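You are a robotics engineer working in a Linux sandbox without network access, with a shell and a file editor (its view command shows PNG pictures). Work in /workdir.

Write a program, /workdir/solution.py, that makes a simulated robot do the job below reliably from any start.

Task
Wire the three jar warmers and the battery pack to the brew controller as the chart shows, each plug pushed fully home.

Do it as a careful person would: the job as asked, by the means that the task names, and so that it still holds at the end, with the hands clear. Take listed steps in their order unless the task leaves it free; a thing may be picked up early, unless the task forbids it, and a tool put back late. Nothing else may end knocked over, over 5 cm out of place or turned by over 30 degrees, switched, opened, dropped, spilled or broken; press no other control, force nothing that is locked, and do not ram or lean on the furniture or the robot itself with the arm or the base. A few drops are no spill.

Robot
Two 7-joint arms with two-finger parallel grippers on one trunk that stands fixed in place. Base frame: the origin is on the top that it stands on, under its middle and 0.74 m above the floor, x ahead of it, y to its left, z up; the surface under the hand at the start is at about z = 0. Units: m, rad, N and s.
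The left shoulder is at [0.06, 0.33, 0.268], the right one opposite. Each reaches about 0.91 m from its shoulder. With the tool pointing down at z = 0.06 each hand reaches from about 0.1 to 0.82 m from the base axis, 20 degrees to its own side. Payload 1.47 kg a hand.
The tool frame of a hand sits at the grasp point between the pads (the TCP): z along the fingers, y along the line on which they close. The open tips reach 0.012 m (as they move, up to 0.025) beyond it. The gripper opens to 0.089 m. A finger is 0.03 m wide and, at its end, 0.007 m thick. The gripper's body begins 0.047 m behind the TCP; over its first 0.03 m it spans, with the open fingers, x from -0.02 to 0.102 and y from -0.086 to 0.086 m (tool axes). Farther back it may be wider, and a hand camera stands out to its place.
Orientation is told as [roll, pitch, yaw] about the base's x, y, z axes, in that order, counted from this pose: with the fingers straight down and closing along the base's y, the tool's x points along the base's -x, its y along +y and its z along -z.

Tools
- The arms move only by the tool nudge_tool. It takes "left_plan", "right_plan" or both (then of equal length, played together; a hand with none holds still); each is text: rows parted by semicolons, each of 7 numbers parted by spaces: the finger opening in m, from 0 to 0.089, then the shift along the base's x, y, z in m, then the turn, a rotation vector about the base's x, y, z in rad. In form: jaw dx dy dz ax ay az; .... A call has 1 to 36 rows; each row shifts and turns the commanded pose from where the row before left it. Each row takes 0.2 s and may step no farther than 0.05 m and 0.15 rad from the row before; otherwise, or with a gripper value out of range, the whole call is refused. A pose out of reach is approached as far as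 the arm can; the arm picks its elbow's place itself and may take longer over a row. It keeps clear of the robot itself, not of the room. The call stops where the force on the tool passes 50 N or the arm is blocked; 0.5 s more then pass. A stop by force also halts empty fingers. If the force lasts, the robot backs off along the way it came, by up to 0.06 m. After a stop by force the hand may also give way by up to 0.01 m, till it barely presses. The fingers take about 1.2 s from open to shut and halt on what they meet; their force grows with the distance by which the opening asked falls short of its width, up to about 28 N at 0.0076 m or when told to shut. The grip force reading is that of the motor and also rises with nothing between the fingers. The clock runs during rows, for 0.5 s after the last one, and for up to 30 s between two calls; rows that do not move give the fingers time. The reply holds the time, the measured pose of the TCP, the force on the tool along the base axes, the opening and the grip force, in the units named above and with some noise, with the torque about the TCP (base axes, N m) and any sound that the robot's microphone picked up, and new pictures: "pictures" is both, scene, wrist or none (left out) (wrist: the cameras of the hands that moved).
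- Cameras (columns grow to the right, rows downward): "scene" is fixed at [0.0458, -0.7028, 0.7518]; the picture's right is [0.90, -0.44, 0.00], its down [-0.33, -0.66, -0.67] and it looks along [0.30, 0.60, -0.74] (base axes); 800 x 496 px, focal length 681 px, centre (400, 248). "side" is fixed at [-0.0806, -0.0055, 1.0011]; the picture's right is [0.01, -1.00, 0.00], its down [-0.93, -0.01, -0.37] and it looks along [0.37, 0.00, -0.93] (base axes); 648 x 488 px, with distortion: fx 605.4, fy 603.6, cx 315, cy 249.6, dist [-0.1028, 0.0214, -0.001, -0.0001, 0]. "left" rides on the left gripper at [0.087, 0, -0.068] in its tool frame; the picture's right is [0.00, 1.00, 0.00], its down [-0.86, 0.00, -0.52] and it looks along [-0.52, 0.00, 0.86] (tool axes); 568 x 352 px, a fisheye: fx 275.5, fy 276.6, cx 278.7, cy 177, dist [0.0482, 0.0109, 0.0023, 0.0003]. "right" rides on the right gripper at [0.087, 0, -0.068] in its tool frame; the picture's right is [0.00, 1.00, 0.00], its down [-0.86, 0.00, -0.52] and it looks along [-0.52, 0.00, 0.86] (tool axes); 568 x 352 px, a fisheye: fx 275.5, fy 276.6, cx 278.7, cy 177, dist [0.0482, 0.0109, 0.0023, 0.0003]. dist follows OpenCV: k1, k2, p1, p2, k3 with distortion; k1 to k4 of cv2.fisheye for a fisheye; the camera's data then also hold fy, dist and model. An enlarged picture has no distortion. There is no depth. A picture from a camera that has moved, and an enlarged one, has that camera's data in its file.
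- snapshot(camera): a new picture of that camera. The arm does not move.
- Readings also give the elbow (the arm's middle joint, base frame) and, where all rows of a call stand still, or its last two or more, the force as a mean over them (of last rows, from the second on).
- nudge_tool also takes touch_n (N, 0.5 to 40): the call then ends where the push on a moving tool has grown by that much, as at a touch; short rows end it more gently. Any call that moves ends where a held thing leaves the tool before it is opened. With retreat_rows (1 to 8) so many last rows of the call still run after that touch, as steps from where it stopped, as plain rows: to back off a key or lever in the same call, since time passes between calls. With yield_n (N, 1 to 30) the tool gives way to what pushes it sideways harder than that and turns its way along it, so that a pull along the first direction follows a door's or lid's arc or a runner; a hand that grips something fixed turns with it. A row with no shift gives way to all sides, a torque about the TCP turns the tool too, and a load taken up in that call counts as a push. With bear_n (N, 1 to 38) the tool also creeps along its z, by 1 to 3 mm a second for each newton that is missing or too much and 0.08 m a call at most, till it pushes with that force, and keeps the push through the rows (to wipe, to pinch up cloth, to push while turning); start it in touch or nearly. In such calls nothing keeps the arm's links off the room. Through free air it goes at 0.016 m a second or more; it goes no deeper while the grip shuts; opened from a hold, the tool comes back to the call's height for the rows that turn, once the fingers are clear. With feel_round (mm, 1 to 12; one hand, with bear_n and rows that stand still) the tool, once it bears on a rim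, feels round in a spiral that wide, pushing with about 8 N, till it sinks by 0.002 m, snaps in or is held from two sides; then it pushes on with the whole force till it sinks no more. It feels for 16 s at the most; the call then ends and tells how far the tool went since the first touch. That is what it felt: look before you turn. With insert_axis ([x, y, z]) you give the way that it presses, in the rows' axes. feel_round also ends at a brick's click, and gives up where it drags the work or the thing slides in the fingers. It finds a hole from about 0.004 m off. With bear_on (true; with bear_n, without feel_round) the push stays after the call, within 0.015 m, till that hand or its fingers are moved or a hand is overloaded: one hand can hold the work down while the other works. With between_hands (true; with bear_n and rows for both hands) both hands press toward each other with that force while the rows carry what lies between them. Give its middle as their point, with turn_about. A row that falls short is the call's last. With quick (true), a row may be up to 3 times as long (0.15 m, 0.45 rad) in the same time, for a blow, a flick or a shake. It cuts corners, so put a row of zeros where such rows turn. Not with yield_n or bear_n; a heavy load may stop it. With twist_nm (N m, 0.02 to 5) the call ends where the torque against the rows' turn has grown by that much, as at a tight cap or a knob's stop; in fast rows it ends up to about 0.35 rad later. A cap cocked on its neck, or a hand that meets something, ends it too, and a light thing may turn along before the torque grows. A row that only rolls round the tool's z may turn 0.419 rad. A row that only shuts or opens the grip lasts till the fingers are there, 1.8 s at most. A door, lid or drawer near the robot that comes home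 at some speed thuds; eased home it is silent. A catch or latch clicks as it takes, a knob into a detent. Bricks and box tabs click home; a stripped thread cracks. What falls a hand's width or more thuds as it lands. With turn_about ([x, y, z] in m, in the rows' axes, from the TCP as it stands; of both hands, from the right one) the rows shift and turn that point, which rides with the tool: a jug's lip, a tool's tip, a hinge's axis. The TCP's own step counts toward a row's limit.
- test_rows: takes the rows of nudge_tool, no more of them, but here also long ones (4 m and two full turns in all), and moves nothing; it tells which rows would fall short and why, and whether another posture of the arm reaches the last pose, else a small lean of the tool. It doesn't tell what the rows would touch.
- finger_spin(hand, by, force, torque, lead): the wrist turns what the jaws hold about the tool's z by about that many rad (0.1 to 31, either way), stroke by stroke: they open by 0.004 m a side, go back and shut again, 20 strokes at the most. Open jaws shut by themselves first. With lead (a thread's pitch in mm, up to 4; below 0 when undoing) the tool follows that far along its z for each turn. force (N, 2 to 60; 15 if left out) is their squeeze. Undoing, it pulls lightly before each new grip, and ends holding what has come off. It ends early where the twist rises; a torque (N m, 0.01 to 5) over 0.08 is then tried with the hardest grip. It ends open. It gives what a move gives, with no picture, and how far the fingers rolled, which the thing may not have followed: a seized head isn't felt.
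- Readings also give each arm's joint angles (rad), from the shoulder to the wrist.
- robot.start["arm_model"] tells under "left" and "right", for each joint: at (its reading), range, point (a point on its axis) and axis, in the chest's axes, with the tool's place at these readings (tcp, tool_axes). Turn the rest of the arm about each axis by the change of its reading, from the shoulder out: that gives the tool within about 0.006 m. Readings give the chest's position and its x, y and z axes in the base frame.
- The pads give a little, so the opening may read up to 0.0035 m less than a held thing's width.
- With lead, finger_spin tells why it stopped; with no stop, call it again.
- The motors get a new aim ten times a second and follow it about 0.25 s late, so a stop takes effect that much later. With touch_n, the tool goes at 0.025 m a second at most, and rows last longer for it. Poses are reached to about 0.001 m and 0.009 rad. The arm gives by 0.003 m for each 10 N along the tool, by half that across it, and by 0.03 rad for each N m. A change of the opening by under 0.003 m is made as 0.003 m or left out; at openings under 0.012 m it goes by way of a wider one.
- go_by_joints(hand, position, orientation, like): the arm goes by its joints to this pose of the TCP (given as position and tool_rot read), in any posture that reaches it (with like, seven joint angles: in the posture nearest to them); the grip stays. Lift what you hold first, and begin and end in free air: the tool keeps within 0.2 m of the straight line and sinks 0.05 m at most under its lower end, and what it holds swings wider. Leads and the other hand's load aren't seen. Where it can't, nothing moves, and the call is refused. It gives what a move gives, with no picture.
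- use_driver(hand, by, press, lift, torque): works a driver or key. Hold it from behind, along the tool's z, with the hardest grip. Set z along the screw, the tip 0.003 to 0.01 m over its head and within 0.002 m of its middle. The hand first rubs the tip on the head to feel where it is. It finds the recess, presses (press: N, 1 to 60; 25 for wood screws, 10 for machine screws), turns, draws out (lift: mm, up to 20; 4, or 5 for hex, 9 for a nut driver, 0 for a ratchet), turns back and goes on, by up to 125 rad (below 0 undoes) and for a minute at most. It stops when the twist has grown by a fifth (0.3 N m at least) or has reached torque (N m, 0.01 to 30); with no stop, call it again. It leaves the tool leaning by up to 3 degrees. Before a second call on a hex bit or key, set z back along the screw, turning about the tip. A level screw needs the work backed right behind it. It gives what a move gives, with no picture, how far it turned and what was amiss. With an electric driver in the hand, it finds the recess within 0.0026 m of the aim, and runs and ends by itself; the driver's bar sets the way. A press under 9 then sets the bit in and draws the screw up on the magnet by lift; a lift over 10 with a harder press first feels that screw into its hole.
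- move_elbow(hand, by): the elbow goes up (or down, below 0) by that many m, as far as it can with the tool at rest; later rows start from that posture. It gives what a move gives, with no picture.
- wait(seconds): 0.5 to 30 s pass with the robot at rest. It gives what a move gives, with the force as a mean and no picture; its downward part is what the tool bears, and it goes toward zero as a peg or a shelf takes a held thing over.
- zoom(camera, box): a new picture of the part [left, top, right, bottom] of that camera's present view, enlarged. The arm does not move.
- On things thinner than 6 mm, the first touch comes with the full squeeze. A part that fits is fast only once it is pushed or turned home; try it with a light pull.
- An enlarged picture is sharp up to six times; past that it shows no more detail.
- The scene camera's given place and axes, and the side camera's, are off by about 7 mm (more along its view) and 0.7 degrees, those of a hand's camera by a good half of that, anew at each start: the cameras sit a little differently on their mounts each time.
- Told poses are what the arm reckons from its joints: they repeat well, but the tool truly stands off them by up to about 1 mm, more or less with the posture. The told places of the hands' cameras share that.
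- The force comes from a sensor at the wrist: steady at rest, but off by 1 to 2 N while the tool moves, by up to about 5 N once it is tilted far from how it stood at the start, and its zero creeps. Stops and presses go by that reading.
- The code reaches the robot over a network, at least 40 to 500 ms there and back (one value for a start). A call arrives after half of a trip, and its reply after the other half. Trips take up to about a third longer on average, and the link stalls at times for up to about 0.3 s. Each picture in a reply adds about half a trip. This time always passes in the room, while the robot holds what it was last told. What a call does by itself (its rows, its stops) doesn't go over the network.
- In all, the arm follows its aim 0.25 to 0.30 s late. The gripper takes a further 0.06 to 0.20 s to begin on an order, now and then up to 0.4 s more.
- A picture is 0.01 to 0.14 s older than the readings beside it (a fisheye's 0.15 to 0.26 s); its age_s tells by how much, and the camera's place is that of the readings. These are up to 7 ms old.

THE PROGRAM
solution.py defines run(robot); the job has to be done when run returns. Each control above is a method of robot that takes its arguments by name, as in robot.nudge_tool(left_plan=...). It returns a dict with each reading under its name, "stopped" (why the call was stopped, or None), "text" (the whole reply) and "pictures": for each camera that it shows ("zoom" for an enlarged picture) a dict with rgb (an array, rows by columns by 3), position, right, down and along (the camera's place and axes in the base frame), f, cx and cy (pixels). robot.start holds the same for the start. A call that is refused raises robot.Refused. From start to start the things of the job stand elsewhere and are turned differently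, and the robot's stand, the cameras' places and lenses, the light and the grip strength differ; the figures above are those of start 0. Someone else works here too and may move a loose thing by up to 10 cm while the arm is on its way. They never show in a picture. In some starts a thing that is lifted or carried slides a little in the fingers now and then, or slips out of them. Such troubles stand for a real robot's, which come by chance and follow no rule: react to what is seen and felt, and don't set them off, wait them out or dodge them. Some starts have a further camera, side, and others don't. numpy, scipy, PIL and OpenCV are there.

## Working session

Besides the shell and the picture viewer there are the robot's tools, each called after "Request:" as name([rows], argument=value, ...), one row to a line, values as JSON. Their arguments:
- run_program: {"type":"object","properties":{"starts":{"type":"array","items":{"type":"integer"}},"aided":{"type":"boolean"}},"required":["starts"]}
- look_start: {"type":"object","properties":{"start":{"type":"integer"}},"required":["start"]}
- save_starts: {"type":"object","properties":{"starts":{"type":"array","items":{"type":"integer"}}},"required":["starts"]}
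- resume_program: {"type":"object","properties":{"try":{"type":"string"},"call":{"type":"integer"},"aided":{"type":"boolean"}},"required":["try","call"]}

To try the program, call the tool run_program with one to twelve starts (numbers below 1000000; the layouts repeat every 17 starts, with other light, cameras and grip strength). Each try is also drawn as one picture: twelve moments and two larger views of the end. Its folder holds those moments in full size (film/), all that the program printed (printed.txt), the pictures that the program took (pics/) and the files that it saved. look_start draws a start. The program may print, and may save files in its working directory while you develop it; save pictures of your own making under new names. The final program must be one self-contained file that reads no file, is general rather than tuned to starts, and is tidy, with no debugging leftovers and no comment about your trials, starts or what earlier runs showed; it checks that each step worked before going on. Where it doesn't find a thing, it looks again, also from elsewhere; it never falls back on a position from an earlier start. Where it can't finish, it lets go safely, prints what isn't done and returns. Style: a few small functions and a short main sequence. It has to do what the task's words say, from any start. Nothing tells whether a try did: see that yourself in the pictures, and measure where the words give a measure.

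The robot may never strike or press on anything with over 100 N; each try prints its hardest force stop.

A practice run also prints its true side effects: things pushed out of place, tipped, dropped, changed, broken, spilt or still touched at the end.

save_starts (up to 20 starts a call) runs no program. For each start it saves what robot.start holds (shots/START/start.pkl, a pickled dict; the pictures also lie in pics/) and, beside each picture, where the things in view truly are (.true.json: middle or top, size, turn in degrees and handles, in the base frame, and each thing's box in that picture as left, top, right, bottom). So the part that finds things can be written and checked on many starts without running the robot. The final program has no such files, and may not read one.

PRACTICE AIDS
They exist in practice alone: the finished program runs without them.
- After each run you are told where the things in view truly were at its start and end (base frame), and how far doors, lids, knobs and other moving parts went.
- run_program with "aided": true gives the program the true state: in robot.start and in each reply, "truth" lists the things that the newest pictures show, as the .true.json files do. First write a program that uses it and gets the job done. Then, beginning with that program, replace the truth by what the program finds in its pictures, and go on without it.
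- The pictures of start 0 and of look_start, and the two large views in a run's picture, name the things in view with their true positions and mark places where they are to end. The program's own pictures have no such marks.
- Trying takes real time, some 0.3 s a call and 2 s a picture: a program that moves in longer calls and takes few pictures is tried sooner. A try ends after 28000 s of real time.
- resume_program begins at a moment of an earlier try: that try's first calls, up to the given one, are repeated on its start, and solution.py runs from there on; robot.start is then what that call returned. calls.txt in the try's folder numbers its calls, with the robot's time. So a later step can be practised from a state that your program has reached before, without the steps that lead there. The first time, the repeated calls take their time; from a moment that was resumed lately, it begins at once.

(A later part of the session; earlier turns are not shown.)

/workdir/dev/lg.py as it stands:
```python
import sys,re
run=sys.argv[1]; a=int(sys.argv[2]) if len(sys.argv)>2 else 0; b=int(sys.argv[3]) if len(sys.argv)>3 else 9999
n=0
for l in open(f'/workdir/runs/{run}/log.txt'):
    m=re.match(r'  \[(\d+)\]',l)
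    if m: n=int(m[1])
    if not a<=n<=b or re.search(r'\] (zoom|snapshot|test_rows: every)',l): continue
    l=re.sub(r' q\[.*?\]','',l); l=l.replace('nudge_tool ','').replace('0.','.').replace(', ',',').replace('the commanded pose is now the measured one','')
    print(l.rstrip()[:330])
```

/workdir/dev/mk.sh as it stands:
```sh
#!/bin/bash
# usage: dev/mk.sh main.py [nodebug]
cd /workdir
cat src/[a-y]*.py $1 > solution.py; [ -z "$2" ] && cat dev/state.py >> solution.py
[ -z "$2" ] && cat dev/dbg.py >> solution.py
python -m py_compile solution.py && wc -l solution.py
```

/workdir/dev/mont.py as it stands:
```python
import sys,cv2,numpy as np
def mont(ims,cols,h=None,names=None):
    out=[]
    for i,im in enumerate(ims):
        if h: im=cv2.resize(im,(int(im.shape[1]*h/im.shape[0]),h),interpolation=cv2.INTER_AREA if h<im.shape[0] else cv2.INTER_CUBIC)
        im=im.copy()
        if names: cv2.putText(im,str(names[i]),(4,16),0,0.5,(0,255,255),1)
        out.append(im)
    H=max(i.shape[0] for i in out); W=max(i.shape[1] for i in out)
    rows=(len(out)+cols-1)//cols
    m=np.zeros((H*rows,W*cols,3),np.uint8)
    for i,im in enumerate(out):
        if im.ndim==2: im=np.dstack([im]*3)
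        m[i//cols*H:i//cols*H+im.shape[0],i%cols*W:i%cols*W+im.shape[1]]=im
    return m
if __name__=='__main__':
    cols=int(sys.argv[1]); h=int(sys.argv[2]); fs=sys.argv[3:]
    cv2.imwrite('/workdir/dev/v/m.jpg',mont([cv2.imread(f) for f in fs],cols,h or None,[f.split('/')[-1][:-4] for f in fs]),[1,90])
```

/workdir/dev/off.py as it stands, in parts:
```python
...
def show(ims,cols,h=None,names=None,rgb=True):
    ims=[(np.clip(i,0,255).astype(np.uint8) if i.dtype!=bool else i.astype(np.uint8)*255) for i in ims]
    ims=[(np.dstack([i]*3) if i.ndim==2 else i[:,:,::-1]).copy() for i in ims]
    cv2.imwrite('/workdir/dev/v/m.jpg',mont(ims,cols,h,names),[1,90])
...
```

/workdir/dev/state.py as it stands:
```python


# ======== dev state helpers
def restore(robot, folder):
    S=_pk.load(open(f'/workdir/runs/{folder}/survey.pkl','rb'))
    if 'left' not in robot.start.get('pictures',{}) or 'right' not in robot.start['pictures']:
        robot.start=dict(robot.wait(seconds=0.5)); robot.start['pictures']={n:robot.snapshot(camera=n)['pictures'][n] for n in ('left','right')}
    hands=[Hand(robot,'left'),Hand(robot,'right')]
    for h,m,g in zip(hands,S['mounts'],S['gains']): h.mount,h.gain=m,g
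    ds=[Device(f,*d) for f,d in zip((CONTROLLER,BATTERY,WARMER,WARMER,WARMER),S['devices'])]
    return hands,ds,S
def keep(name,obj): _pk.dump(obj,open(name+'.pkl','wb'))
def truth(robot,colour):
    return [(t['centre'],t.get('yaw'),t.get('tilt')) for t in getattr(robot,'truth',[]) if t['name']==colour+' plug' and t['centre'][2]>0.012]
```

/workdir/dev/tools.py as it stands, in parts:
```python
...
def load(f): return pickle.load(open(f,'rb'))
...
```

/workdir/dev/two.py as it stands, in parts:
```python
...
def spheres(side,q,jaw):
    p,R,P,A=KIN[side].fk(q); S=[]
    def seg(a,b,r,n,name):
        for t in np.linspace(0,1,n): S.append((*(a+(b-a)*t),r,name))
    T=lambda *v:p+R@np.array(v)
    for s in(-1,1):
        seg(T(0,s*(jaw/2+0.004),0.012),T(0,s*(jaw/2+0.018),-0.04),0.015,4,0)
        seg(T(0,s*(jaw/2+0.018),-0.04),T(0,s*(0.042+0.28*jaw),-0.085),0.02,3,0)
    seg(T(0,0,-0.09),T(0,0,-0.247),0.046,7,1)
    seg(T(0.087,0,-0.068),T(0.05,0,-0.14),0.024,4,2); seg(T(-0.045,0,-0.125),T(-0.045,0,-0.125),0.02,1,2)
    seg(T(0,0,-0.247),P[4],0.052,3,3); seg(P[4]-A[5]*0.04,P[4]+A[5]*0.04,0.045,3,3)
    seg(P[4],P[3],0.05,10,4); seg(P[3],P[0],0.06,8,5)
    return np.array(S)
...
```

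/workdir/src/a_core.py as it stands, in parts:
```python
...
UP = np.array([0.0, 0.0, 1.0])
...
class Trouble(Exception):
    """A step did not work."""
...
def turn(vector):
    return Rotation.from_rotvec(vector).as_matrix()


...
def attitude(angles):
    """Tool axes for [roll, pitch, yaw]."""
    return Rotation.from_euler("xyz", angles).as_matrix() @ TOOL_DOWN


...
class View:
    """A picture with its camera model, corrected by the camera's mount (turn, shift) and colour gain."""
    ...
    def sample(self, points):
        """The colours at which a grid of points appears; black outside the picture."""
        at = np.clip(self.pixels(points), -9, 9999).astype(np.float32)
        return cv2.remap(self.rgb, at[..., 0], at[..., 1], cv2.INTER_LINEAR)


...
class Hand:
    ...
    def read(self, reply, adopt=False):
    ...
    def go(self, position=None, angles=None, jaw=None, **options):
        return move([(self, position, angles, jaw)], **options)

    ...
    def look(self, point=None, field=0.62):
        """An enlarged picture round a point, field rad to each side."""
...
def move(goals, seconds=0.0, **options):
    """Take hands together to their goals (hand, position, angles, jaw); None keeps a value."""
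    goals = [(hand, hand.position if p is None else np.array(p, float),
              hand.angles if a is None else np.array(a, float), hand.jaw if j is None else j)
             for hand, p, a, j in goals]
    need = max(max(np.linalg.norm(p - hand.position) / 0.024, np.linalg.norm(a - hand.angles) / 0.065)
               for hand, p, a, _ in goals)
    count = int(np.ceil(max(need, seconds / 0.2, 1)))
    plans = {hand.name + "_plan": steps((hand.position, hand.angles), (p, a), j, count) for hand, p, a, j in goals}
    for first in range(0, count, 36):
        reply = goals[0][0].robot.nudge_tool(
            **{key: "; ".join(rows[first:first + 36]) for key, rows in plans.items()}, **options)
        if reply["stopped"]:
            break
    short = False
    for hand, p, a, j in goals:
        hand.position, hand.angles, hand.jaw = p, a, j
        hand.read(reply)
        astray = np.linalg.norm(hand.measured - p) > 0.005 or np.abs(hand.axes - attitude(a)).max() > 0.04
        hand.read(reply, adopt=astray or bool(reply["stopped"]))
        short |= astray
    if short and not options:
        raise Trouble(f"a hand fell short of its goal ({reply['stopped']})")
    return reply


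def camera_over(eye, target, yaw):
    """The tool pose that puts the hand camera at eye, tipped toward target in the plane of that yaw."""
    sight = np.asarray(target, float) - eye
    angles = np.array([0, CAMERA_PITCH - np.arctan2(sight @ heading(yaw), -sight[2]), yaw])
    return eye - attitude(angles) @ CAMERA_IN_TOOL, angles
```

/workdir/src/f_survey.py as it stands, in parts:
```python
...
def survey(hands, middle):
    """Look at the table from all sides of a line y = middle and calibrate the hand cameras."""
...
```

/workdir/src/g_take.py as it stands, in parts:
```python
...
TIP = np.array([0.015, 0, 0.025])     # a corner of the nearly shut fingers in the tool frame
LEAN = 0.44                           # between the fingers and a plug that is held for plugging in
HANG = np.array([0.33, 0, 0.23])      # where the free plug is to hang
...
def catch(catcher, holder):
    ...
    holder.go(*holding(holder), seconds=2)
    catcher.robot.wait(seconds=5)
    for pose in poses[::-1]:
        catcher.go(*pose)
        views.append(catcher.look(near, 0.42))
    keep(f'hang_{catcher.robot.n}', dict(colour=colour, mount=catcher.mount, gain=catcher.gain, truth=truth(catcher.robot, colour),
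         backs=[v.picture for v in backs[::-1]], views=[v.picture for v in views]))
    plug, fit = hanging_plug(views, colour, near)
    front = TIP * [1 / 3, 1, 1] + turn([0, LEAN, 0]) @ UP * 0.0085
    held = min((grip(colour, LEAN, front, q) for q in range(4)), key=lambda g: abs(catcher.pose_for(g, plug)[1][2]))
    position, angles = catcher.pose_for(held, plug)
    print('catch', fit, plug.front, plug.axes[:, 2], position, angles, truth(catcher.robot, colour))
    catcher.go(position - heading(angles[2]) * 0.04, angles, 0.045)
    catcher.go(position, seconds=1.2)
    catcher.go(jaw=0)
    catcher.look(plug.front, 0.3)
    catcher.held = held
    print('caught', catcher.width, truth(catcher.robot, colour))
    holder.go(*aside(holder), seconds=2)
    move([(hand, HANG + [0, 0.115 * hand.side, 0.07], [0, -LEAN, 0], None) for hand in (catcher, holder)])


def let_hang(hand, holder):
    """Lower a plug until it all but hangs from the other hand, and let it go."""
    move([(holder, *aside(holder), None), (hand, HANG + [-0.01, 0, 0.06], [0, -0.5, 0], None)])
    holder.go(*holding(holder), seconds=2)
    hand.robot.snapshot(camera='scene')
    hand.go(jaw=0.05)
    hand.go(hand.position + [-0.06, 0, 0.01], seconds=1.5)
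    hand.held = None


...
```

View /workdir/dev/v/m.jpg

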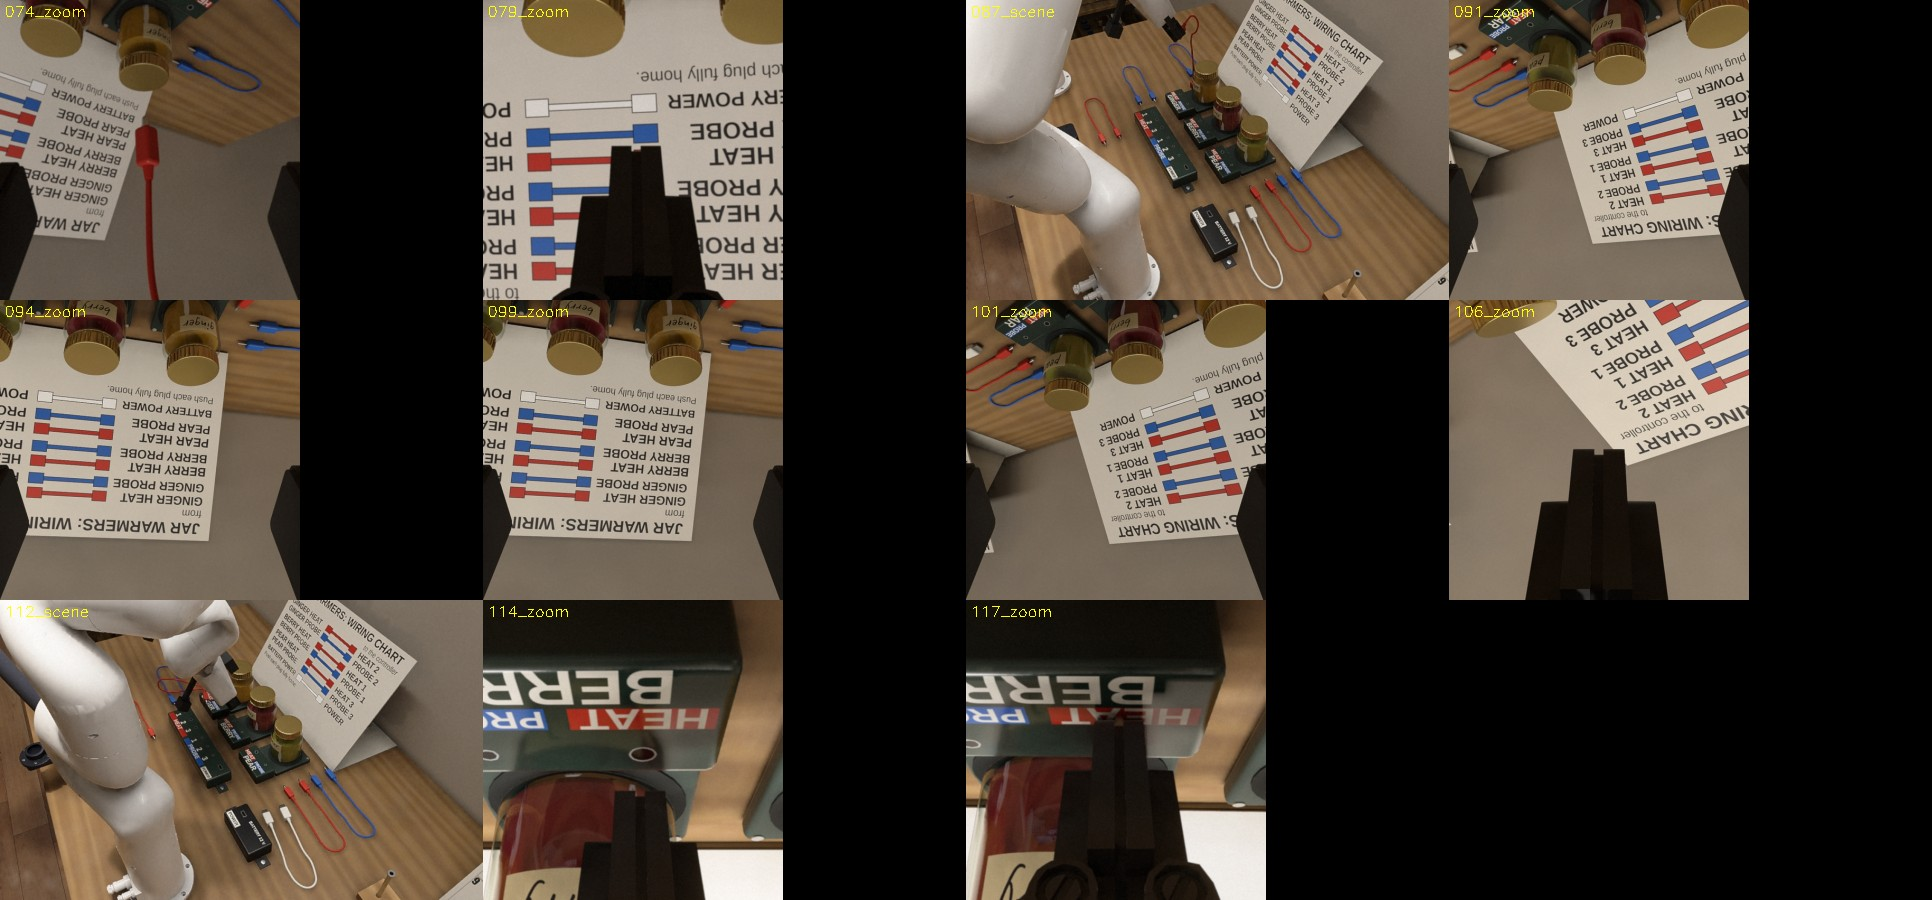

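```bash
cd /workdir; ls runs/013_start0/film; python - <<'EOF'
import cv2,glob,sys
sys.path.insert(0,'dev')
from mont import mont
a=cv2.imread('runs/013_start0/pics/112_scene.png')[20:300,200:520]
b=cv2.imread('runs/013_start0/pics/087_scene.png')[0:200,230:480]
fs=[f for f in sorted(glob.glob('runs/013_start0/film/*')) if 120<int(f.split('_')[-1][:-5])<150]
cv2.imwrite('dev/v/m.jpg',mont([a,b]+[cv2.imread(f)[0:250,150:500] for f in fs],4,420))
EOF
```

```text
00_67s.png
01_81s.png
02_92s.png
03_98s.png
04_114s.png
05_130s.png
06_146s.png
07_157s.png
08_178s.png
09_189s.png
10_211s.png
11_237s.png
```

View /workdir/dev/v/m.jpg

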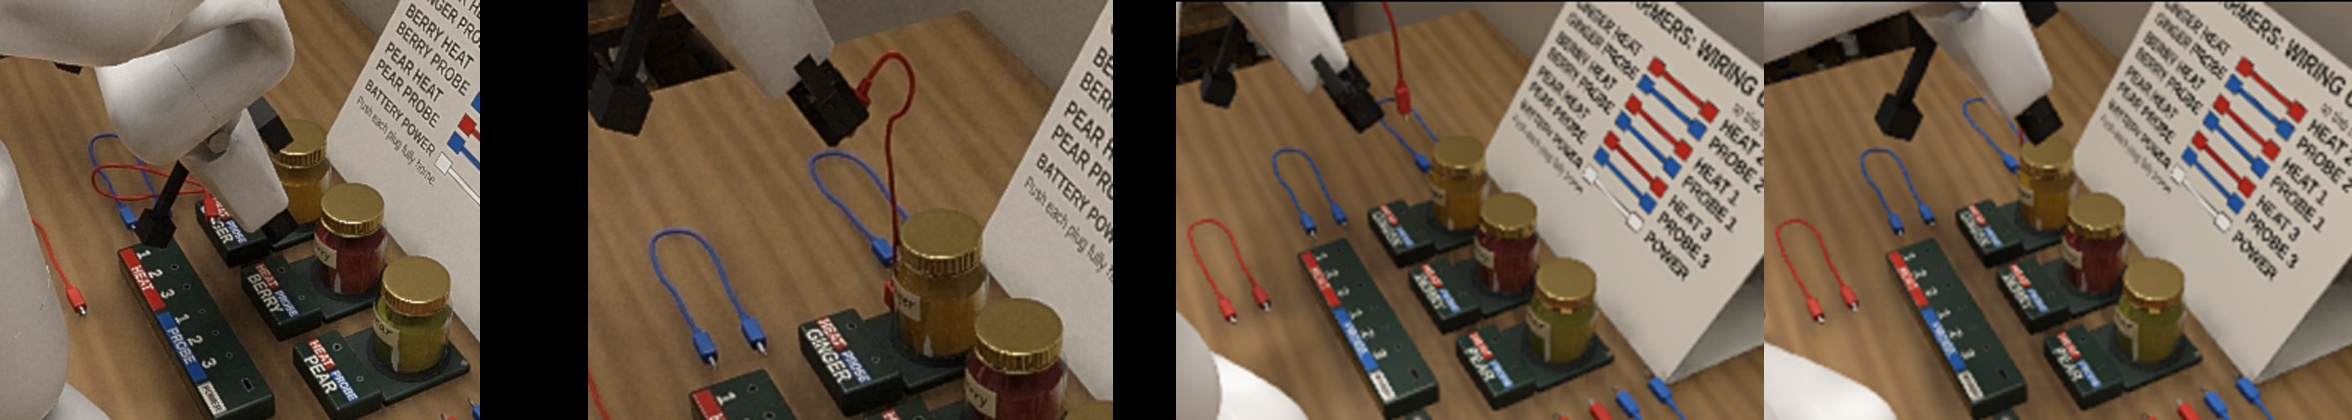

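```bash
cd /workdir; cat > dev/e9.py <<'EOF'
def run(robot):
    hands,ds,S=restore(robot,'009_start0')
    L,R=hands; out=[]
    eye=np.array([0.36,0.2,0.40])
    L.go(*camera_over(eye,[0.36,-0.2,0.36],-np.pi/2+2*np.pi)) if False else None
    L.go(np.array([0.36,0.2,0.3]),[0,1.3,np.pi/2])
    L.go(np.array([0.36,0.16,0.3]),[0,2.0-0.55,np.pi/2])
    for ang in ([0,-0.5,-np.pi/2+0.0],):
        pass
    for ang,jaw in (([0.5,0,0],0.013),([0,0.5,-np.pi/2],0.013),([0,0.5,-np.pi/2],0.045)):
        R.go(np.array([0.36,-0.04,0.19]),ang,jaw,seconds=2)
        v=L.look(R.measured-R.axes[:,2]*0.08,0.55); out.append((v.picture,R.measured,R.axes))
    keep('hand',out)
EOF
dev/mk.sh dev/e9.py
```

```text
819 solution.py
```

Request:
resume_program(try="009_start0", call=33, aided=true)

```text
start 0: the program ran to its end; ended at 97 s after 11 calls; force stops 0; side effects: none; picture: runs/014_start0/film.png
truly, at the start (base frame, m): red lead middle [0.148, 0.146, 0.003]; red plug middle [0.13, 0.048, 0.007], turned -178.0 degrees; red plug middle [0.17, 0.049, 0.007], turned -178.0 degrees; red lead middle [0.401, -0.366, 0.003]; red plug middle [0.381, -0.269, 0.007], turned -180.0 degrees; red plug middle [0.421, -0.269, 0.007], turned -180.0 degrees; red lead middle [0.386, 0.287, 0.003]; red plug middle [0.369, 0.189, 0.007], turned -178.0 degrees; red plug middle [0.409, 0.191, 0.007], turned -178.0 degrees; blue lead middle [0.473, -0.366, 0.003]; blue plug middle [0.453, -0.266, 0.007], turned -180.0 degrees; blue plug middle [0.493, -0.266, 0.007], turned -180.0 degrees; blue lead middle [0.287, 0.239, 0.003]; blue plug middle [0.262, 0.141, 0.007], turned 177.0 degrees; blue plug middle [0.302, 0.139, 0.007], turned 177.0 degrees; blue lead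 middle [0.457, 0.285, 0.003]
truly, at the end (base frame, m): red lead middle [0.148, 0.146, 0.003]; red plug middle [0.13, 0.048, 0.007], turned -178.0 degrees; red plug middle [0.17, 0.049, 0.007], turned -178.0 degrees; red lead middle [0.401, -0.366, 0.003]; red plug middle [0.381, -0.269, 0.007], turned -180.0 degrees; red plug middle [0.421, -0.269, 0.007], turned -180.0 degrees; red lead middle [0.386, 0.287, 0.003]; red plug middle [0.369, 0.189, 0.007], turned -178.0 degrees; red plug middle [0.409, 0.191, 0.007], turned -178.0 degrees; blue lead middle [0.473, -0.366, 0.003]; blue plug middle [0.453, -0.266, 0.007], turned -180.0 degrees; blue plug middle [0.493, -0.266, 0.007], turned -180.0 degrees; blue lead middle [0.287, 0.239, 0.003]; blue plug middle [0.262, 0.141, 0.007], turned 177.0 degrees; blue plug middle [0.302, 0.139, 0.007], turned 177.0 degrees; blue lead middle [0.457, 0.285, 0.003]
```

```bash
cd /workdir/dev; cat > t4.py <<'EOF'
from off import *
S=pickle.load(open('../runs/009_start0/survey.pkl','rb'))
ims=[]
for k,(p,pos,R) in enumerate(pickle.load(open('../runs/014_start0/hand.pkl','rb'))):
    v=View(p,S['mounts'][0],S['gains'][0])
    u,w=np.meshgrid(np.arange(-0.13,0.13,0.0005),np.arange(-0.24,0.05,0.0005))
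    pts=pos+u[...,None]*R[:,0 if k==0 else 1]+w[...,None]*R[:,2]+(R[:,1]*0.012 if k==0 else 0)
    im=np.clip(255*(v.sample(pts)/255)**0.6,0,255).astype(np.uint8).copy()
    for a in np.arange(-0.12,0.121,0.02):
        x=int((a+0.13)/0.0005); cv2.line(im,(x,0),(x,im.shape[0]),(0,200,255) if abs(a)>1e-6 else (255,0,0),1); cv2.putText(im,f'{a*1000:.0f}',(x-12,572),0,0.4,(255,255,0))
    for a in np.arange(-0.24,0.05,0.02):
        y=int((a+0.24)/0.0005); cv2.line(im,(0,y),(im.shape[1],y),(0,200,255) if abs(a)>1e-6 else (255,0,0),1); cv2.putText(im,f'{a*1000:.0f}',(0,y-2),0,0.4,(255,255,0))
    ims.append(im)
show(ims,3)
EOF
python t4.py
```

```text
(no output)
```

View /workdir/dev/v/m.jpg

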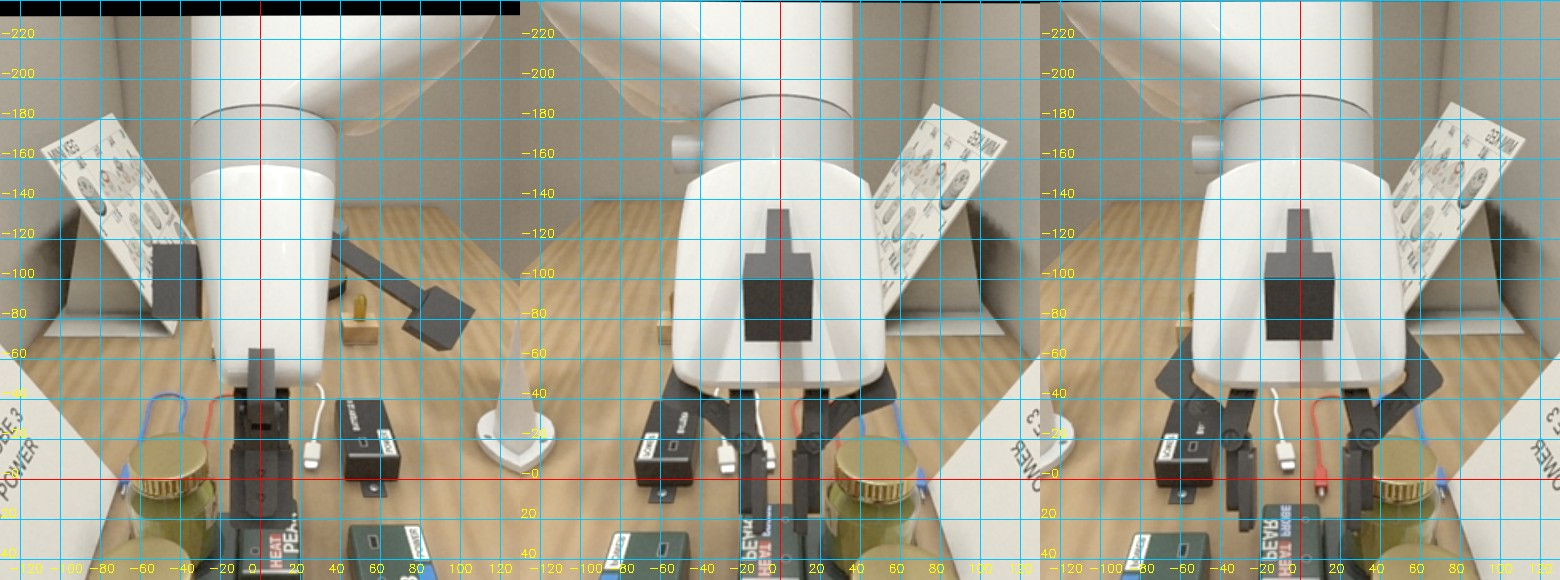

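```bash
cd /workdir
python - <<'EOF'
p='src/g_take.py'; s=open(p).read()
s=s.replace("LEAN = 0.44 ","LEAN = 0.58 ")
s=s.replace("front = TIP * [1 / 3, 1, 1] + turn([0, LEAN, 0]) @ UP * 0.0085","front = TIP * [0.2, 1, 1] + turn([0, LEAN, 0]) @ UP * 0.0106")
s=s.replace("""    catcher.held = held
""","""    if catcher.width < 0.006:
        raise Trouble("the hanging plug was missed")
    catcher.held = held
""")
s=s.replace("[0, -0.5, 0], None)])","[0, -LEAN, 0], None)])")
open(p,'w').write(s)
p='src/a_core.py'; s=open(p).read()
s=s.replace("""        astray = np.linalg.norm(hand.measured - p) > 0.005 or np.abs(hand.axes - attitude(a)).max() > 0.04
        hand.read(reply, adopt=astray or bool(reply["stopped"]))
        short |= astray
""","""        astray = max(np.linalg.norm(hand.measured - p), 0.1 * np.abs(hand.axes - attitude(a)).max())
        hand.read(reply, adopt=astray > 0.002 or bool(reply["stopped"]))
        short |= astray > 0.01
""")
open(p,'w').write(s)
p='dev/two.py'; s=open(p).read()
a=s.index("    for s in(-1,1):"); b=s.index("    seg(T(0,0,-0.247),P[4]")
s=s[:a]+'''    for s in(-1,1):
        seg(T(0,s*(jaw/2+0.003),0.014),T(0,s*(jaw/2+0.012),-0.02),0.013,4,0)
        seg(T(0,s*(jaw/2+0.012),-0.02),T(0,s*(0.04+0.38*jaw),-0.043),0.013,3,0)
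        seg(T(0.004,s*0.027,-0.07),T(0,s*0.015,-0.14),0.03,4,1)
    seg(T(0,0,-0.11),T(0,0,-0.247),0.04,6,1)
    seg(T(0.089,0,-0.08),T(0.089,0,-0.08),0.02,1,2); seg(T(0.07,0,-0.098),T(0.04,0,-0.12),0.01,3,2); seg(T(-0.04,0,-0.093),T(-0.04,0,-0.106),0.019,2,2)
'''+s[b:]
open(p,'w').write(s)
EOF
dev/mk.sh dev/e8.py
```

```text
841 solution.py
```

Request:
resume_program(try="009_start0", call=33, aided=true)

```text
start 0: the program ran to its end; ended at 449 s after 143 calls; force stops 1, the hardest at 64 N; side effects: none; picture: runs/015_start0/film.png
truly, at the start (base frame, m): red lead middle [0.148, 0.146, 0.003]; red plug middle [0.13, 0.048, 0.007], turned -178.0 degrees; red plug middle [0.17, 0.049, 0.007], turned -178.0 degrees; red lead middle [0.401, -0.366, 0.003]; red plug middle [0.381, -0.269, 0.007], turned -180.0 degrees; red plug middle [0.421, -0.269, 0.007], turned -180.0 degrees; red lead middle [0.386, 0.287, 0.003]; red plug middle [0.369, 0.189, 0.007], turned -178.0 degrees; red plug middle [0.409, 0.191, 0.007], turned -178.0 degrees; blue lead middle [0.473, -0.366, 0.003]; blue plug middle [0.453, -0.266, 0.007], turned -180.0 degrees; blue plug middle [0.493, -0.266, 0.007], turned -180.0 degrees; blue lead middle [0.287, 0.239, 0.003]; blue plug middle [0.262, 0.141, 0.007], turned 177.0 degrees; blue plug middle [0.302, 0.139, 0.007], turned 177.0 degrees; blue lead middle [0.457, 0.285, 0.003]
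truly, at the end (base frame, m): red lead middle [0.148, 0.146, 0.003]; red plug middle [0.13, 0.048, 0.007], turned -178.0 degrees; red plug middle [0.17, 0.049, 0.007], turned -178.0 degrees; red lead middle [0.401, -0.366, 0.003]; red plug middle [0.381, -0.269, 0.007], turned -180.0 degrees; red plug middle [0.421, -0.269, 0.007], turned -180.0 degrees; red lead middle [0.286, -0.007, 0.072]; red plug middle [0.269, 0.054, 0.046], turned -179.0 degrees; red plug middle [0.365, -0.028, 0.042], turned 0.0 degrees; blue lead middle [0.473, -0.366, 0.003]; blue plug middle [0.453, -0.266, 0.007], turned -180.0 degrees; blue plug middle [0.493, -0.266, 0.007], turned -180.0 degrees; blue lead middle [0.349, -0.05, 0.121]; blue plug middle [0.269, -0.048, 0.044], turned -1.0 degrees; blue plug middle [0.365, -0.072, 0.04], turned 91.0 degrees; blue lead middle [0.457, 0.285, 0.003]
```

```bash
cd /workdir; python dev/lg.py 015_start0 22 143 | grep -E -A2 "catch|hover|stop|heard|bear" | grep -v "^--" | cut -c1-300 | head -70; python - <<'EOF'
import cv2,glob,sys
sys.path.insert(0,'dev')
from mont import mont
fs=sorted(glob.glob('runs/015_start0/pics/*scene.png'))[-8:]
cv2.imwrite('dev/v/m.jpg',mont([cv2.imread(f)[0:340,180:560] for f in fs],4,380))
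EOF
```

```text
catch .9838709677419355 [.3383 .0028 .2285] [ .0687 -.035  -.997 ] [.3251 .0058 .2607] [-.0286 -.6536 -.1548] [([.331,-.047,.571],-18.0,121),([.338,.003,.243],-1.0,3)]
  [24] t=13.2 R p[.285,.0131,.2599] r[-.03,-.651,-.155] f[1.4,1.9,.4] w.0453/.2
  [25] t=132.3 R p[.3247,.006,.2605] r[-.03,-.651,-.157] f[1.3,1.9,.3] w.0453/.2
catch .9482758620689655 [.3667 .0295 .258 ] [ .4088  .2809 -.8683] [.343  .0222 .2826] [ .5629 -.9033 -.5173] [([.361,.028,.27],166.0,28),([.33,.063,.55],92.0,95)]
  [45] t=189.5 L p[.3079,.0422,.2829] r[.558,-.903,-.515] f[.1,-.8,-.1] w.0449/.1
  [46] t=191.6 L p[.3429,.0227,.2833] r[.56,-.901,-.515] f[-.3,-.5,.2] w.0449/.0
hover [ .3644 -.0296  .0282] [([.364,.181,.142],-18.0,2),([.366,-.029,.055],.0,2)]
  [56] t=219.3 R p[.3518,-.0275,.0592] r[-.005,-.62,-.003] f[1.4,1.5,-.1] w.0131/28.0 {'bear_n': 25,'feel_round': 5,'insert_axis': [0,0,-1]} ['the right tool went since the first touch: [-.0011,.0004,-.007]','heard: snap','stopped in row 5 (right hand): it sank and bears again,or is held from two si
in [-.0014  .0021 -.0022]
[([.364,.181,.142],18.0,2),([.365,-.028,.042],.0,0)]
hover [.2694 .0525 .0321] [([.268,.053,.058],18.0,2),([.365,-.028,.042],.0,0)]
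  [66] t=245.8 L p[.2576,.0537,.0611] r[.002,-.642,.013] f[-.3,.0,1.3] w.0129/27.9 {'bear_n': 25,'feel_round': 5,'insert_axis': [0,0,-1]} ['the left tool went since the first touch: [-.0011,.0,-.0111]','heard: snap','stops so far: 1,the hardest at 64 N','stopped in row 5 (left hand): the force on th
in [-.0006  .0012 -.0041]
[([.269,.054,.046],-179.0,0),([.365,-.028,.042],.0,0)]
  [68] t=247.8 L p[.2575,.0536,.0612] r[.002,-.642,.013] f[-.2,-.7,.8] w.0179/.1  ['stops so far: 1,the hardest at 64 N']
  [69] t=25.0 L p[.2422,.0539,.1102] r[.002,-.642,.013] f[.0,-.4,-.5] w.0179/.1  ['stops so far: 1,the hardest at 64 N']
  [70] t=252.3 L p[.2429,.0538,.2608] r[.002,-.642,.014] f[-.1,-.1,-.2] w.0179/.1  ['stops so far: 1,the hardest at 64 N']
  [71] t=254.2 go_by_joints L p[.3303,.3008,.3597] r[.002,.009,1.572] f[-.1,-.2,.4] w.0179/.1 {'hand': 'left','position': [.33,.3,.36],'orientation': [.0,.0,1.5707963267948966],'like': [.1,-.7,0,2.3,0,1.55,-1.45]} ['stops so far: 1,the hardest at 64 N']
  [72] t=255.4 go_by_joints R p[.3298,-.2999,.3597] r[-.001,.0,-1.567] f[-.6,-.1,.3] w.0179/.1 {'hand': 'right','position': [.33,-.3,.36],'orientation': [-.0,-.0,-1.5707963267948966],'like': [.1,-.7,0,2.3,0,1.55,-1.45]} ['stops so far: 1,the hardest at 64 N']
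  [74] t=258.8 L p[.3294,.2884,.3475] r[.0,.532,1.571] f[.1,-.3,.1] w.0888/.0  ['stops so far: 1,the hardest at 64 N']
  [76] t=262.7 L p[.3058,.1939,.1568] r[-.002,.538,1.497] f[.0,-.2,-.1] w.0888/.1  ['stops so far: 1,the hardest at 64 N']
  [78] t=265.4 L p[.302,.1471,.1003] r[-.003,.492,1.517] f[-.1,-.4,.1] w.0308/.0  ['stops so far: 1,the hardest at 64 N']
  [79] t=267.4 L p[.3028,.1469,.0464] r[-.005,.492,1.517] f[.0,.0,.2] w.0308/.0  ['stops so far: 1,the hardest at 64 N']
  [80] t=269.4 L p[.3025,.1473,.0308] r[-.005,.492,1.517] f[.0,-.3,.0] w.0308/.1 {'touch_n': 8} ['stops so far: 1,the hardest at 64 N']
  [81] t=271.2 L p[.3024,.1474,.0309] r[-.005,.492,1.517] f[.0,-.4,.0] w.0129/27.7  ['stops so far: 1,the hardest at 64 N']
  [82] t=277.2 L p[.3024,.1472,.5599] r[-.005,.494,1.517] f[-.2,-.1,-.3] w.0129/27.9  ['stops so far: 1,the hardest at 64 N']
  [83] t=282.4 L p[.3291,-.0317,.6592] r[-.002,1.039,1.569] f[-.2,.0,-.3] w.0129/27.8  ['stops so far: 1,the hardest at 64 N']
  [84] t=291.5 L p[.3292,-.0315,.6592] r[-.002,1.039,1.569] f[-.1,-.2,-.3] w.0129/27.6 R p[.2659,-.0489,.3062] r[.005,-.497,.644] f[.4,1.3,-.3] w.0888/.1  ['stops so far: 1,the hardest at 64 N']
  [86] t=296.0 L p[.3291,-.0315,.6592] r[-.002,1.039,1.569] f[-.1,-.2,-.4] w.0129/27.8 R p[.2509,.0157,.3067] r[.003,-.503,-.208] f[1.0,1.3,.1] w.0888/.1  ['stops so far: 1,the hardest at 64 N']
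  [88] t=299.6 L p[.3294,-.0313,.5887] r[-.002,1.037,1.569] f[.1,-.5,-.4] w.0129/28.2  ['stops so far: 1,the hardest at 64 N']
  [89] t=305.6 wait {'seconds': 5} ['stops so far: 1,the hardest at 64 N']
  [90] t=306.8 R p[.2509,.0157,.3067] r[.003,-.503,-.206] f[.9,1.2,.4] w.0888/.1  ['stops so far: 1,the hardest at 64 N']
  [92] t=311.1 R p[.2655,-.0489,.3069] r[.004,-.503,.649] f[.6,1.3,-.7] w.0888/.0  ['stops so far: 1,the hardest at 64 N']
catch .8813559322033898 [ .3215 -.0002  .2339] [ .0208 -.0586 -.9981] [.3096 .0012 .2668] [-.0719 -.5969  .0862] [([.322,.0,.246],11.0,4),([.33,-.051,.573],-18.0,121)]
  [94] t=315.0 R p[.2695,-.0024,.2672] r[-.07,-.599,.084] f[1.2,1.6,.2] w.0453/.1  ['stops so far: 1,the hardest at 64 N']
  [95] t=317.1 R p[.3098,.001,.2673] r[-.07,-.599,.084] f[1.2,1.8,-.1] w.0453/.1  ['stops so far: 1,the hardest at 64 N']
  [96] t=319.1 R p[.3096,.0009,.2672] r[-.07,-.599,.084] f[1.3,1.9,-.2] w.0131/28.0  ['stops so far: 1,the hardest at 64 N']
caught .0131 [([.322,.0,.246],2.0,4),([.329,-.051,.573],-18.0,121)]
  [98] t=323.0 L p[.3694,.1291,.3999] r[-.002,1.037,1.569] f[.1,-.3,-.1] w.0129/28.5  ['stops so far: 1,the hardest at 64 N']
  [99] t=331.1 L p[.3299,.1144,.3002] r[-.002,-.585,.004] f[.1,-.5,.0] w.0131/28.1 R p[.3301,-.1139,.3002] r[.0,-.58,-.002] f[1.2,1.9,-.1] w.0129/27.4  ['stops so far: 1,the hardest at 64 N']
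  [100] t=339.0 L p[.3192,-.0011,.2902] r[-.002,-.585,.004] f[.1,-.3,.2] w.0131/28.4 R p[.3699,-.1298,.4] r[.002,1.049,-1.569] f[-1.4,.4,-1.9] w.0131/28.0  ['stops so far: 1,the hardest at 64 N']
  [101] t=342.2 R p[.3302,.0434,.5625] r[.002,1.049,-1.567] f[-1.4,.2,-2.5] w.0131/27.9  ['stops so far: 1,the hardest at 64 N']
  [103] t=344.6 L p[.3192,-.001,.2902] r[-.002,-.585,.004] f[.0,-.4,.2] w.0499/.1  ['stops so far: 1,the hardest at 64 N']
  [104] t=347.1 L p[.2592,-.0004,.3002] r[-.003,-.588,.002] f[.0,-.6,.2] w.0499/.1  ['stops so far: 1,the hardest at 64 N']
  [105] t=35.3 L p[.265,.0481,.306] r[-.005,-.51,-.644] f[.0,-.7,.4] w.0888/.0 R p[.3306,.0429,.6326] r[.002,1.049,-1.569] f[-1.3,.3,-2.3] w.0131/27.6  ['stops so far: 1,the hardest at 64 N']
  [107] t=354.8 L p[.2504,-.0166,.3059] r[-.002,-.506,.197] f[.0,-.4,.4] w.0888/.1 R p[.3305,.0428,.6325] r[.002,1.049,-1.569] f[-1.3,.3,-2.3] w.0129/27.8  ['stops so far: 1,the hardest at 64 N']
  [109] t=358.4 R p[.3301,.0435,.5629] r[.001,1.049,-1.567] f[-1.6,.2,-2.3] w.0129/27.4  ['stops so far: 1,the hardest at 64 N']
  [110] t=364.4 wait {'seconds': 5} ['stops so far: 1,the hardest at 64 N']
  [111] t=365.5 L p[.2504,-.0164,.306] r[-.002,-.506,.197] f[-.2,-.5,.6] w.0888/.0  ['stops so far: 1,the hardest at 64 N']
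  [113] t=37.0 L p[.2647,.0485,.3067] r[-.002,-.511,-.646] f[.0,-.8,.2] w.0888/.0  ['stops so far: 1,the hardest at 64 N']
catch .8688524590163934 [.3673 .0099 .242 ] [ .4333 -.092  -.8966] [.3434 .0088 .2676] [-.4133 -.9325  .6517] [([.33,.066,.553],89.0,96),([.361,.013,.253],11.0,23)]
  [115] t=377.5 L p[.3105,-.0162,.2681] r[-.419,-.941,.656] f[.0,-.7,.5] w.0444/.2  ['stops so far: 1,the hardest at 64 N']
  [116] t=379.6 L p[.3427,.008,.2678] r[-.417,-.94,.656] f[.0,-.8,.3] w.0444/.0  ['stops so far: 1,the hardest at 64 N']
  [117] t=381.5 L p[.3428,.0082,.2678] r[-.419,-.941,.656] f[.1,-.6,.4] w.0129/27.6  ['stops so far: 1,the hardest at 64 N']
caught .0129 [([.33,.066,.553],89.0,96),([.362,.011,.253],109.0,24)]
  [119] t=385.4 R p[.3703,-.13,.3997] r[.0,1.049,-1.571] f[-1.4,.5,-2.0] w.0129/27.8  ['stops so far: 1,the hardest at 64 N']
  [120] t=393.4 L p[.3292,.1143,.2999] r[.002,-.586,.002] f[-.1,-.6,.6] w.0131/27.6 R p[.3302,-.115,.3002] r[.002,-.578,-.005] f[1.0,2.0,-.2] w.0131/28.4  ['stops so far: 1,the hardest at 64 N']
  [121] t=396.3 L p[.3515,-.0738,.2116] r[-.003,-.592,-.004] f[.2,-.5,.3] w.0131/28.1 R p[.3529,-.2831,.2322] r[.002,-.58,-.005] f[1.0,2.0,-.2] w.0131/28.1  ['stops so far: 1,the hardest at 64 N']
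  [122] t=399.3 L p[.3515,-.0739,.1014] r[.0,-.59,-.003] f[.1,-.8,.3] w.0131/28.3 R p[.3526,-.2828,.1619] r[.002,-.578,-.005] f[1.0,1.9,.0] w.0131/27.3  ['stops so far: 1,the hardest at 64 N']
  [124] t=401.1 L p[.3519,-.0745,.0791] r[-.002,-.592,-.002] f[-.2,-.7,.4] w.0131/27.8  ['stops so far: 1,the hardest at 64 N']
hover [ .3642 -.0733  .0284] [([.364,-.283,.14],.0,3),([.364,-.074,.058],9.0,3)]
  [126] t=41.4 L p[.3521,-.0724,.0594] r[.002,-.67,.012] f[-.2,-.4,1.2] w.0129/27.9 {'bear_n': 25,'feel_round': 5,'insert_axis': [0,0,-1]} ['the left tool went since the first touch: [.0003,.0021,-.0153]','heard: snap','stops so far: 1,the hardest at 64 N','stopped in row 5 (left hand): it sank and 
in [-.0009  .0009 -.0022]
[([.364,-.283,.14],.0,3),([.365,-.072,.04],91.0,0)]
  [128] t=412.9 L p[.3521,-.0724,.0594] r[.002,-.67,.012] f[.1,-.8,.4] w.0179/.1  ['stops so far: 1,the hardest at 64 N']
  [129] t=415.1 L p[.3372,-.0729,.1086] r[.002,-.67,.012] f[.2,-.5,.2] w.0179/.1  ['stops so far: 1,the hardest at 64 N']
  [130] t=417.4 L p[.3375,-.0723,.259] r[.002,-.67,.014] f[.0,-.8,.7] w.0179/.1  ['stops so far: 1,the hardest at 64 N']
  [131] t=423.7 L p[.3303,.3001,.3599] r[-.003,.0,1.566] f[.2,-.9,.4] w.0179/.1  ['stops so far: 1,the hardest at 64 N']
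  [132] t=426.9 R p[.2571,-.0492,.1663] r[.002,-.578,-.005] f[.9,1.8,-.2] w.0129/27.6  ['stops so far: 1,the hardest at 64 N']
  [134] t=429.3 R p[.2573,-.0494,.0827] r[.002,-.578,-.005] f[1.2,1.9,.2] w.0129/28.0  ['stops so far: 1,the hardest at 64 N']
```

View /workdir/dev/v/m.jpg

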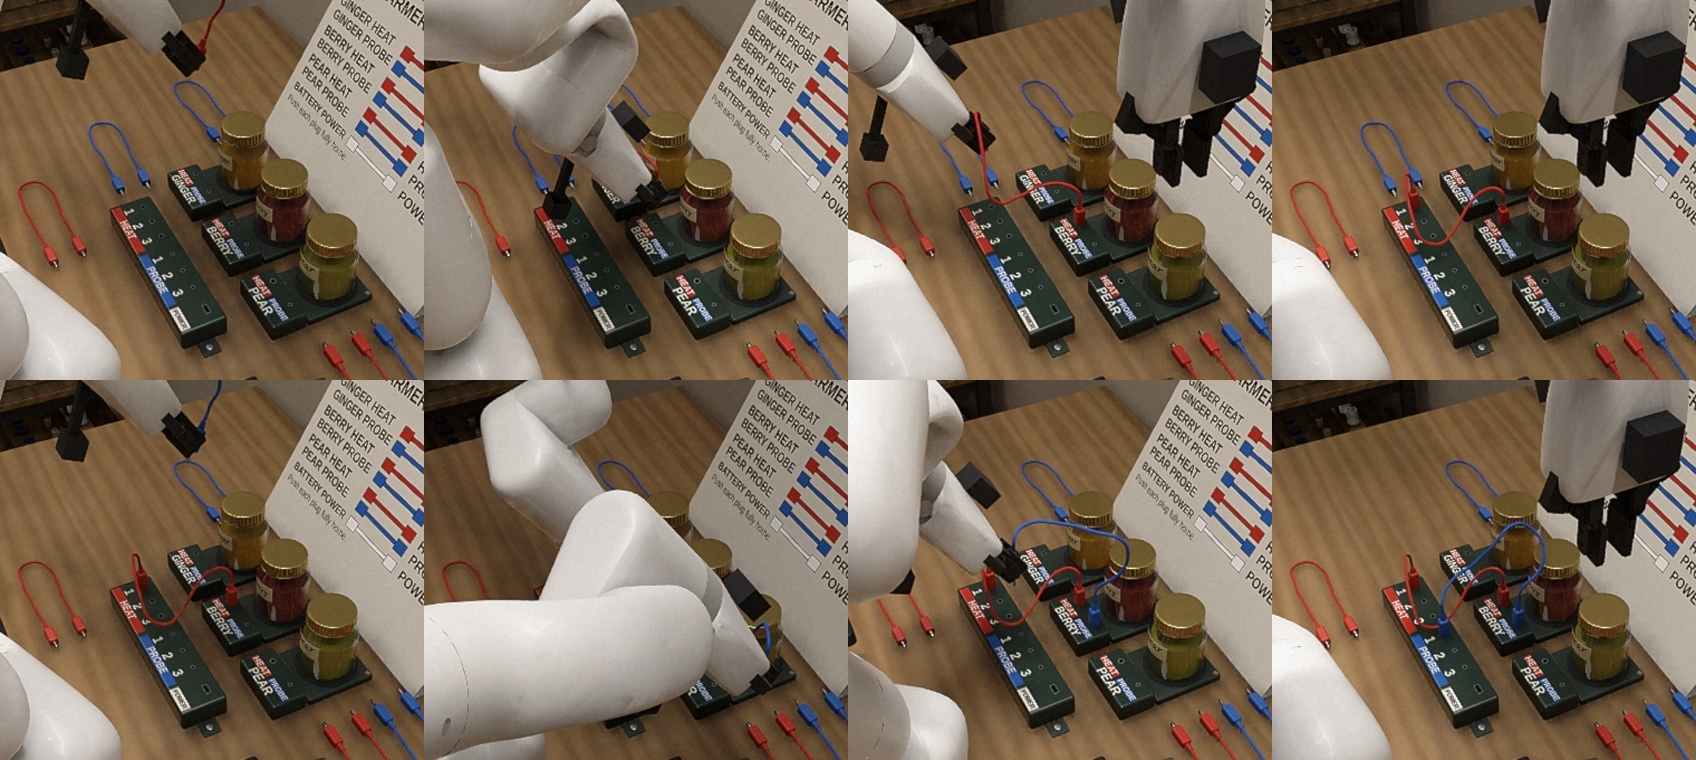

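```bash
cd /workdir
sed -i "s/extra=\[l for l in rep\['text'\].split('\\\\n') if not l.startswith(('t:',/extra=[l for l in rep['text'].split('\\\\n') if not l.startswith(('stops so','t:',/" dev/dbg.py; grep -n "extra=" dev/dbg.py | cut -c1-120
sed -i "s/    l=re.sub(r' q/    l=re.sub(r\"'stops so far[^']*',? ?\",'',l); l=re.sub(r\"\\\\{'hand'.*?\\\\}\",'',l)\n    l=re.sub(r' q/; s/l.replace('nudge_tool ','').replace('0.','.')/re.sub(r'(?<![0-9])0\\\\.','.',l.replace('nudge_tool ',''))/" dev/lg.py; python dev/lg.py 015_start0 135 138; grep -h -E "\[(66|56|126|136)\] t" runs/015_start0/log.txt | sed 's/.*insert_axis//' ; python - <<'EOF'
import cv2,glob,sys
sys.path.insert(0,'dev')
from mont import mont
fs=sorted(glob.glob('runs/015_start0/pics/*scene.png'))
z=sorted(glob.glob('runs/015_start0/pics/*zoom.png'))
ims=[cv2.imread(f)[110:290,270:450] for f in (fs[-5],fs[-4],fs[-1])]+[cv2.imread(f) for f in z[-5:]]
cv2.imwrite('dev/v/m.jpg',mont(ims,4,400))
EOF
```

```text
23:                extra=[l for l in rep['text'].split('\n') if not l.startswith(('stops so','t:','left_','right_','ches
hover [ .2689 -.0489  .0324] [([.269,-.049,.061],.0,3),([.365,-.072,.04],91.0,0)]
  [136] t=437.4 R p[.2564,-.0477,.0644] r[.005,-.635,-.012] f[1.3,1.7,.9] w.0129/28.1 {'bear_n': 25,'feel_round': 5,'insert_axis': [0,0,-1]} ['the right tool went since the first touch: [-.002,.0002,-.007]','heard: snap','stopped in row 5 (right hand): it sank and bears again,or is held from two sides; ']
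in [-.0013  .0012 -.0012]
[([.269,-.048,.044],-1.0,0),([.365,-.072,.04],91.0,0)]
  [138] t=439.9 R p[.2563,-.0474,.0648] r[.007,-.635,-.012] f[1.3,2.8,1.6] w.0179/.3  []
': [0, 0, -1]} ['the right tool went since the first touch: [-0.0011, 0.0004, -0.007]', 'heard: snap', 'stopped in row 5 (right hand): it sank and bears again, or is held from two sides; the commanded pose is now the measured one']
': [0, 0, -1]} ['the left tool went since the first touch: [-0.0011, 0.0, -0.0111]', 'heard: snap', 'stops so far: 1, the hardest at 64 N', 'stopped in row 5 (left hand): the force on the tool passed its limit at 64 N (the readings are from after the stop); the commanded pose is now the measured one']
': [0, 0, -1]} ['the left tool went since the first touch: [0.0003, 0.0021, -0.0153]', 'heard: snap', 'stops so far: 1, the hardest at 64 N', 'stopped in row 5 (left hand): it sank and bears again, or is held from two sides; the commanded pose is now the measured one']
': [0, 0, -1]} ['the right tool went since the first touch: [-0.002, 0.0002, -0.007]', 'heard: snap', 'stops so far: 1, the hardest at 64 N', 'stopped in row 5 (right hand): it sank and bears again, or is held from two sides; the commanded pose is now the measured one']
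```

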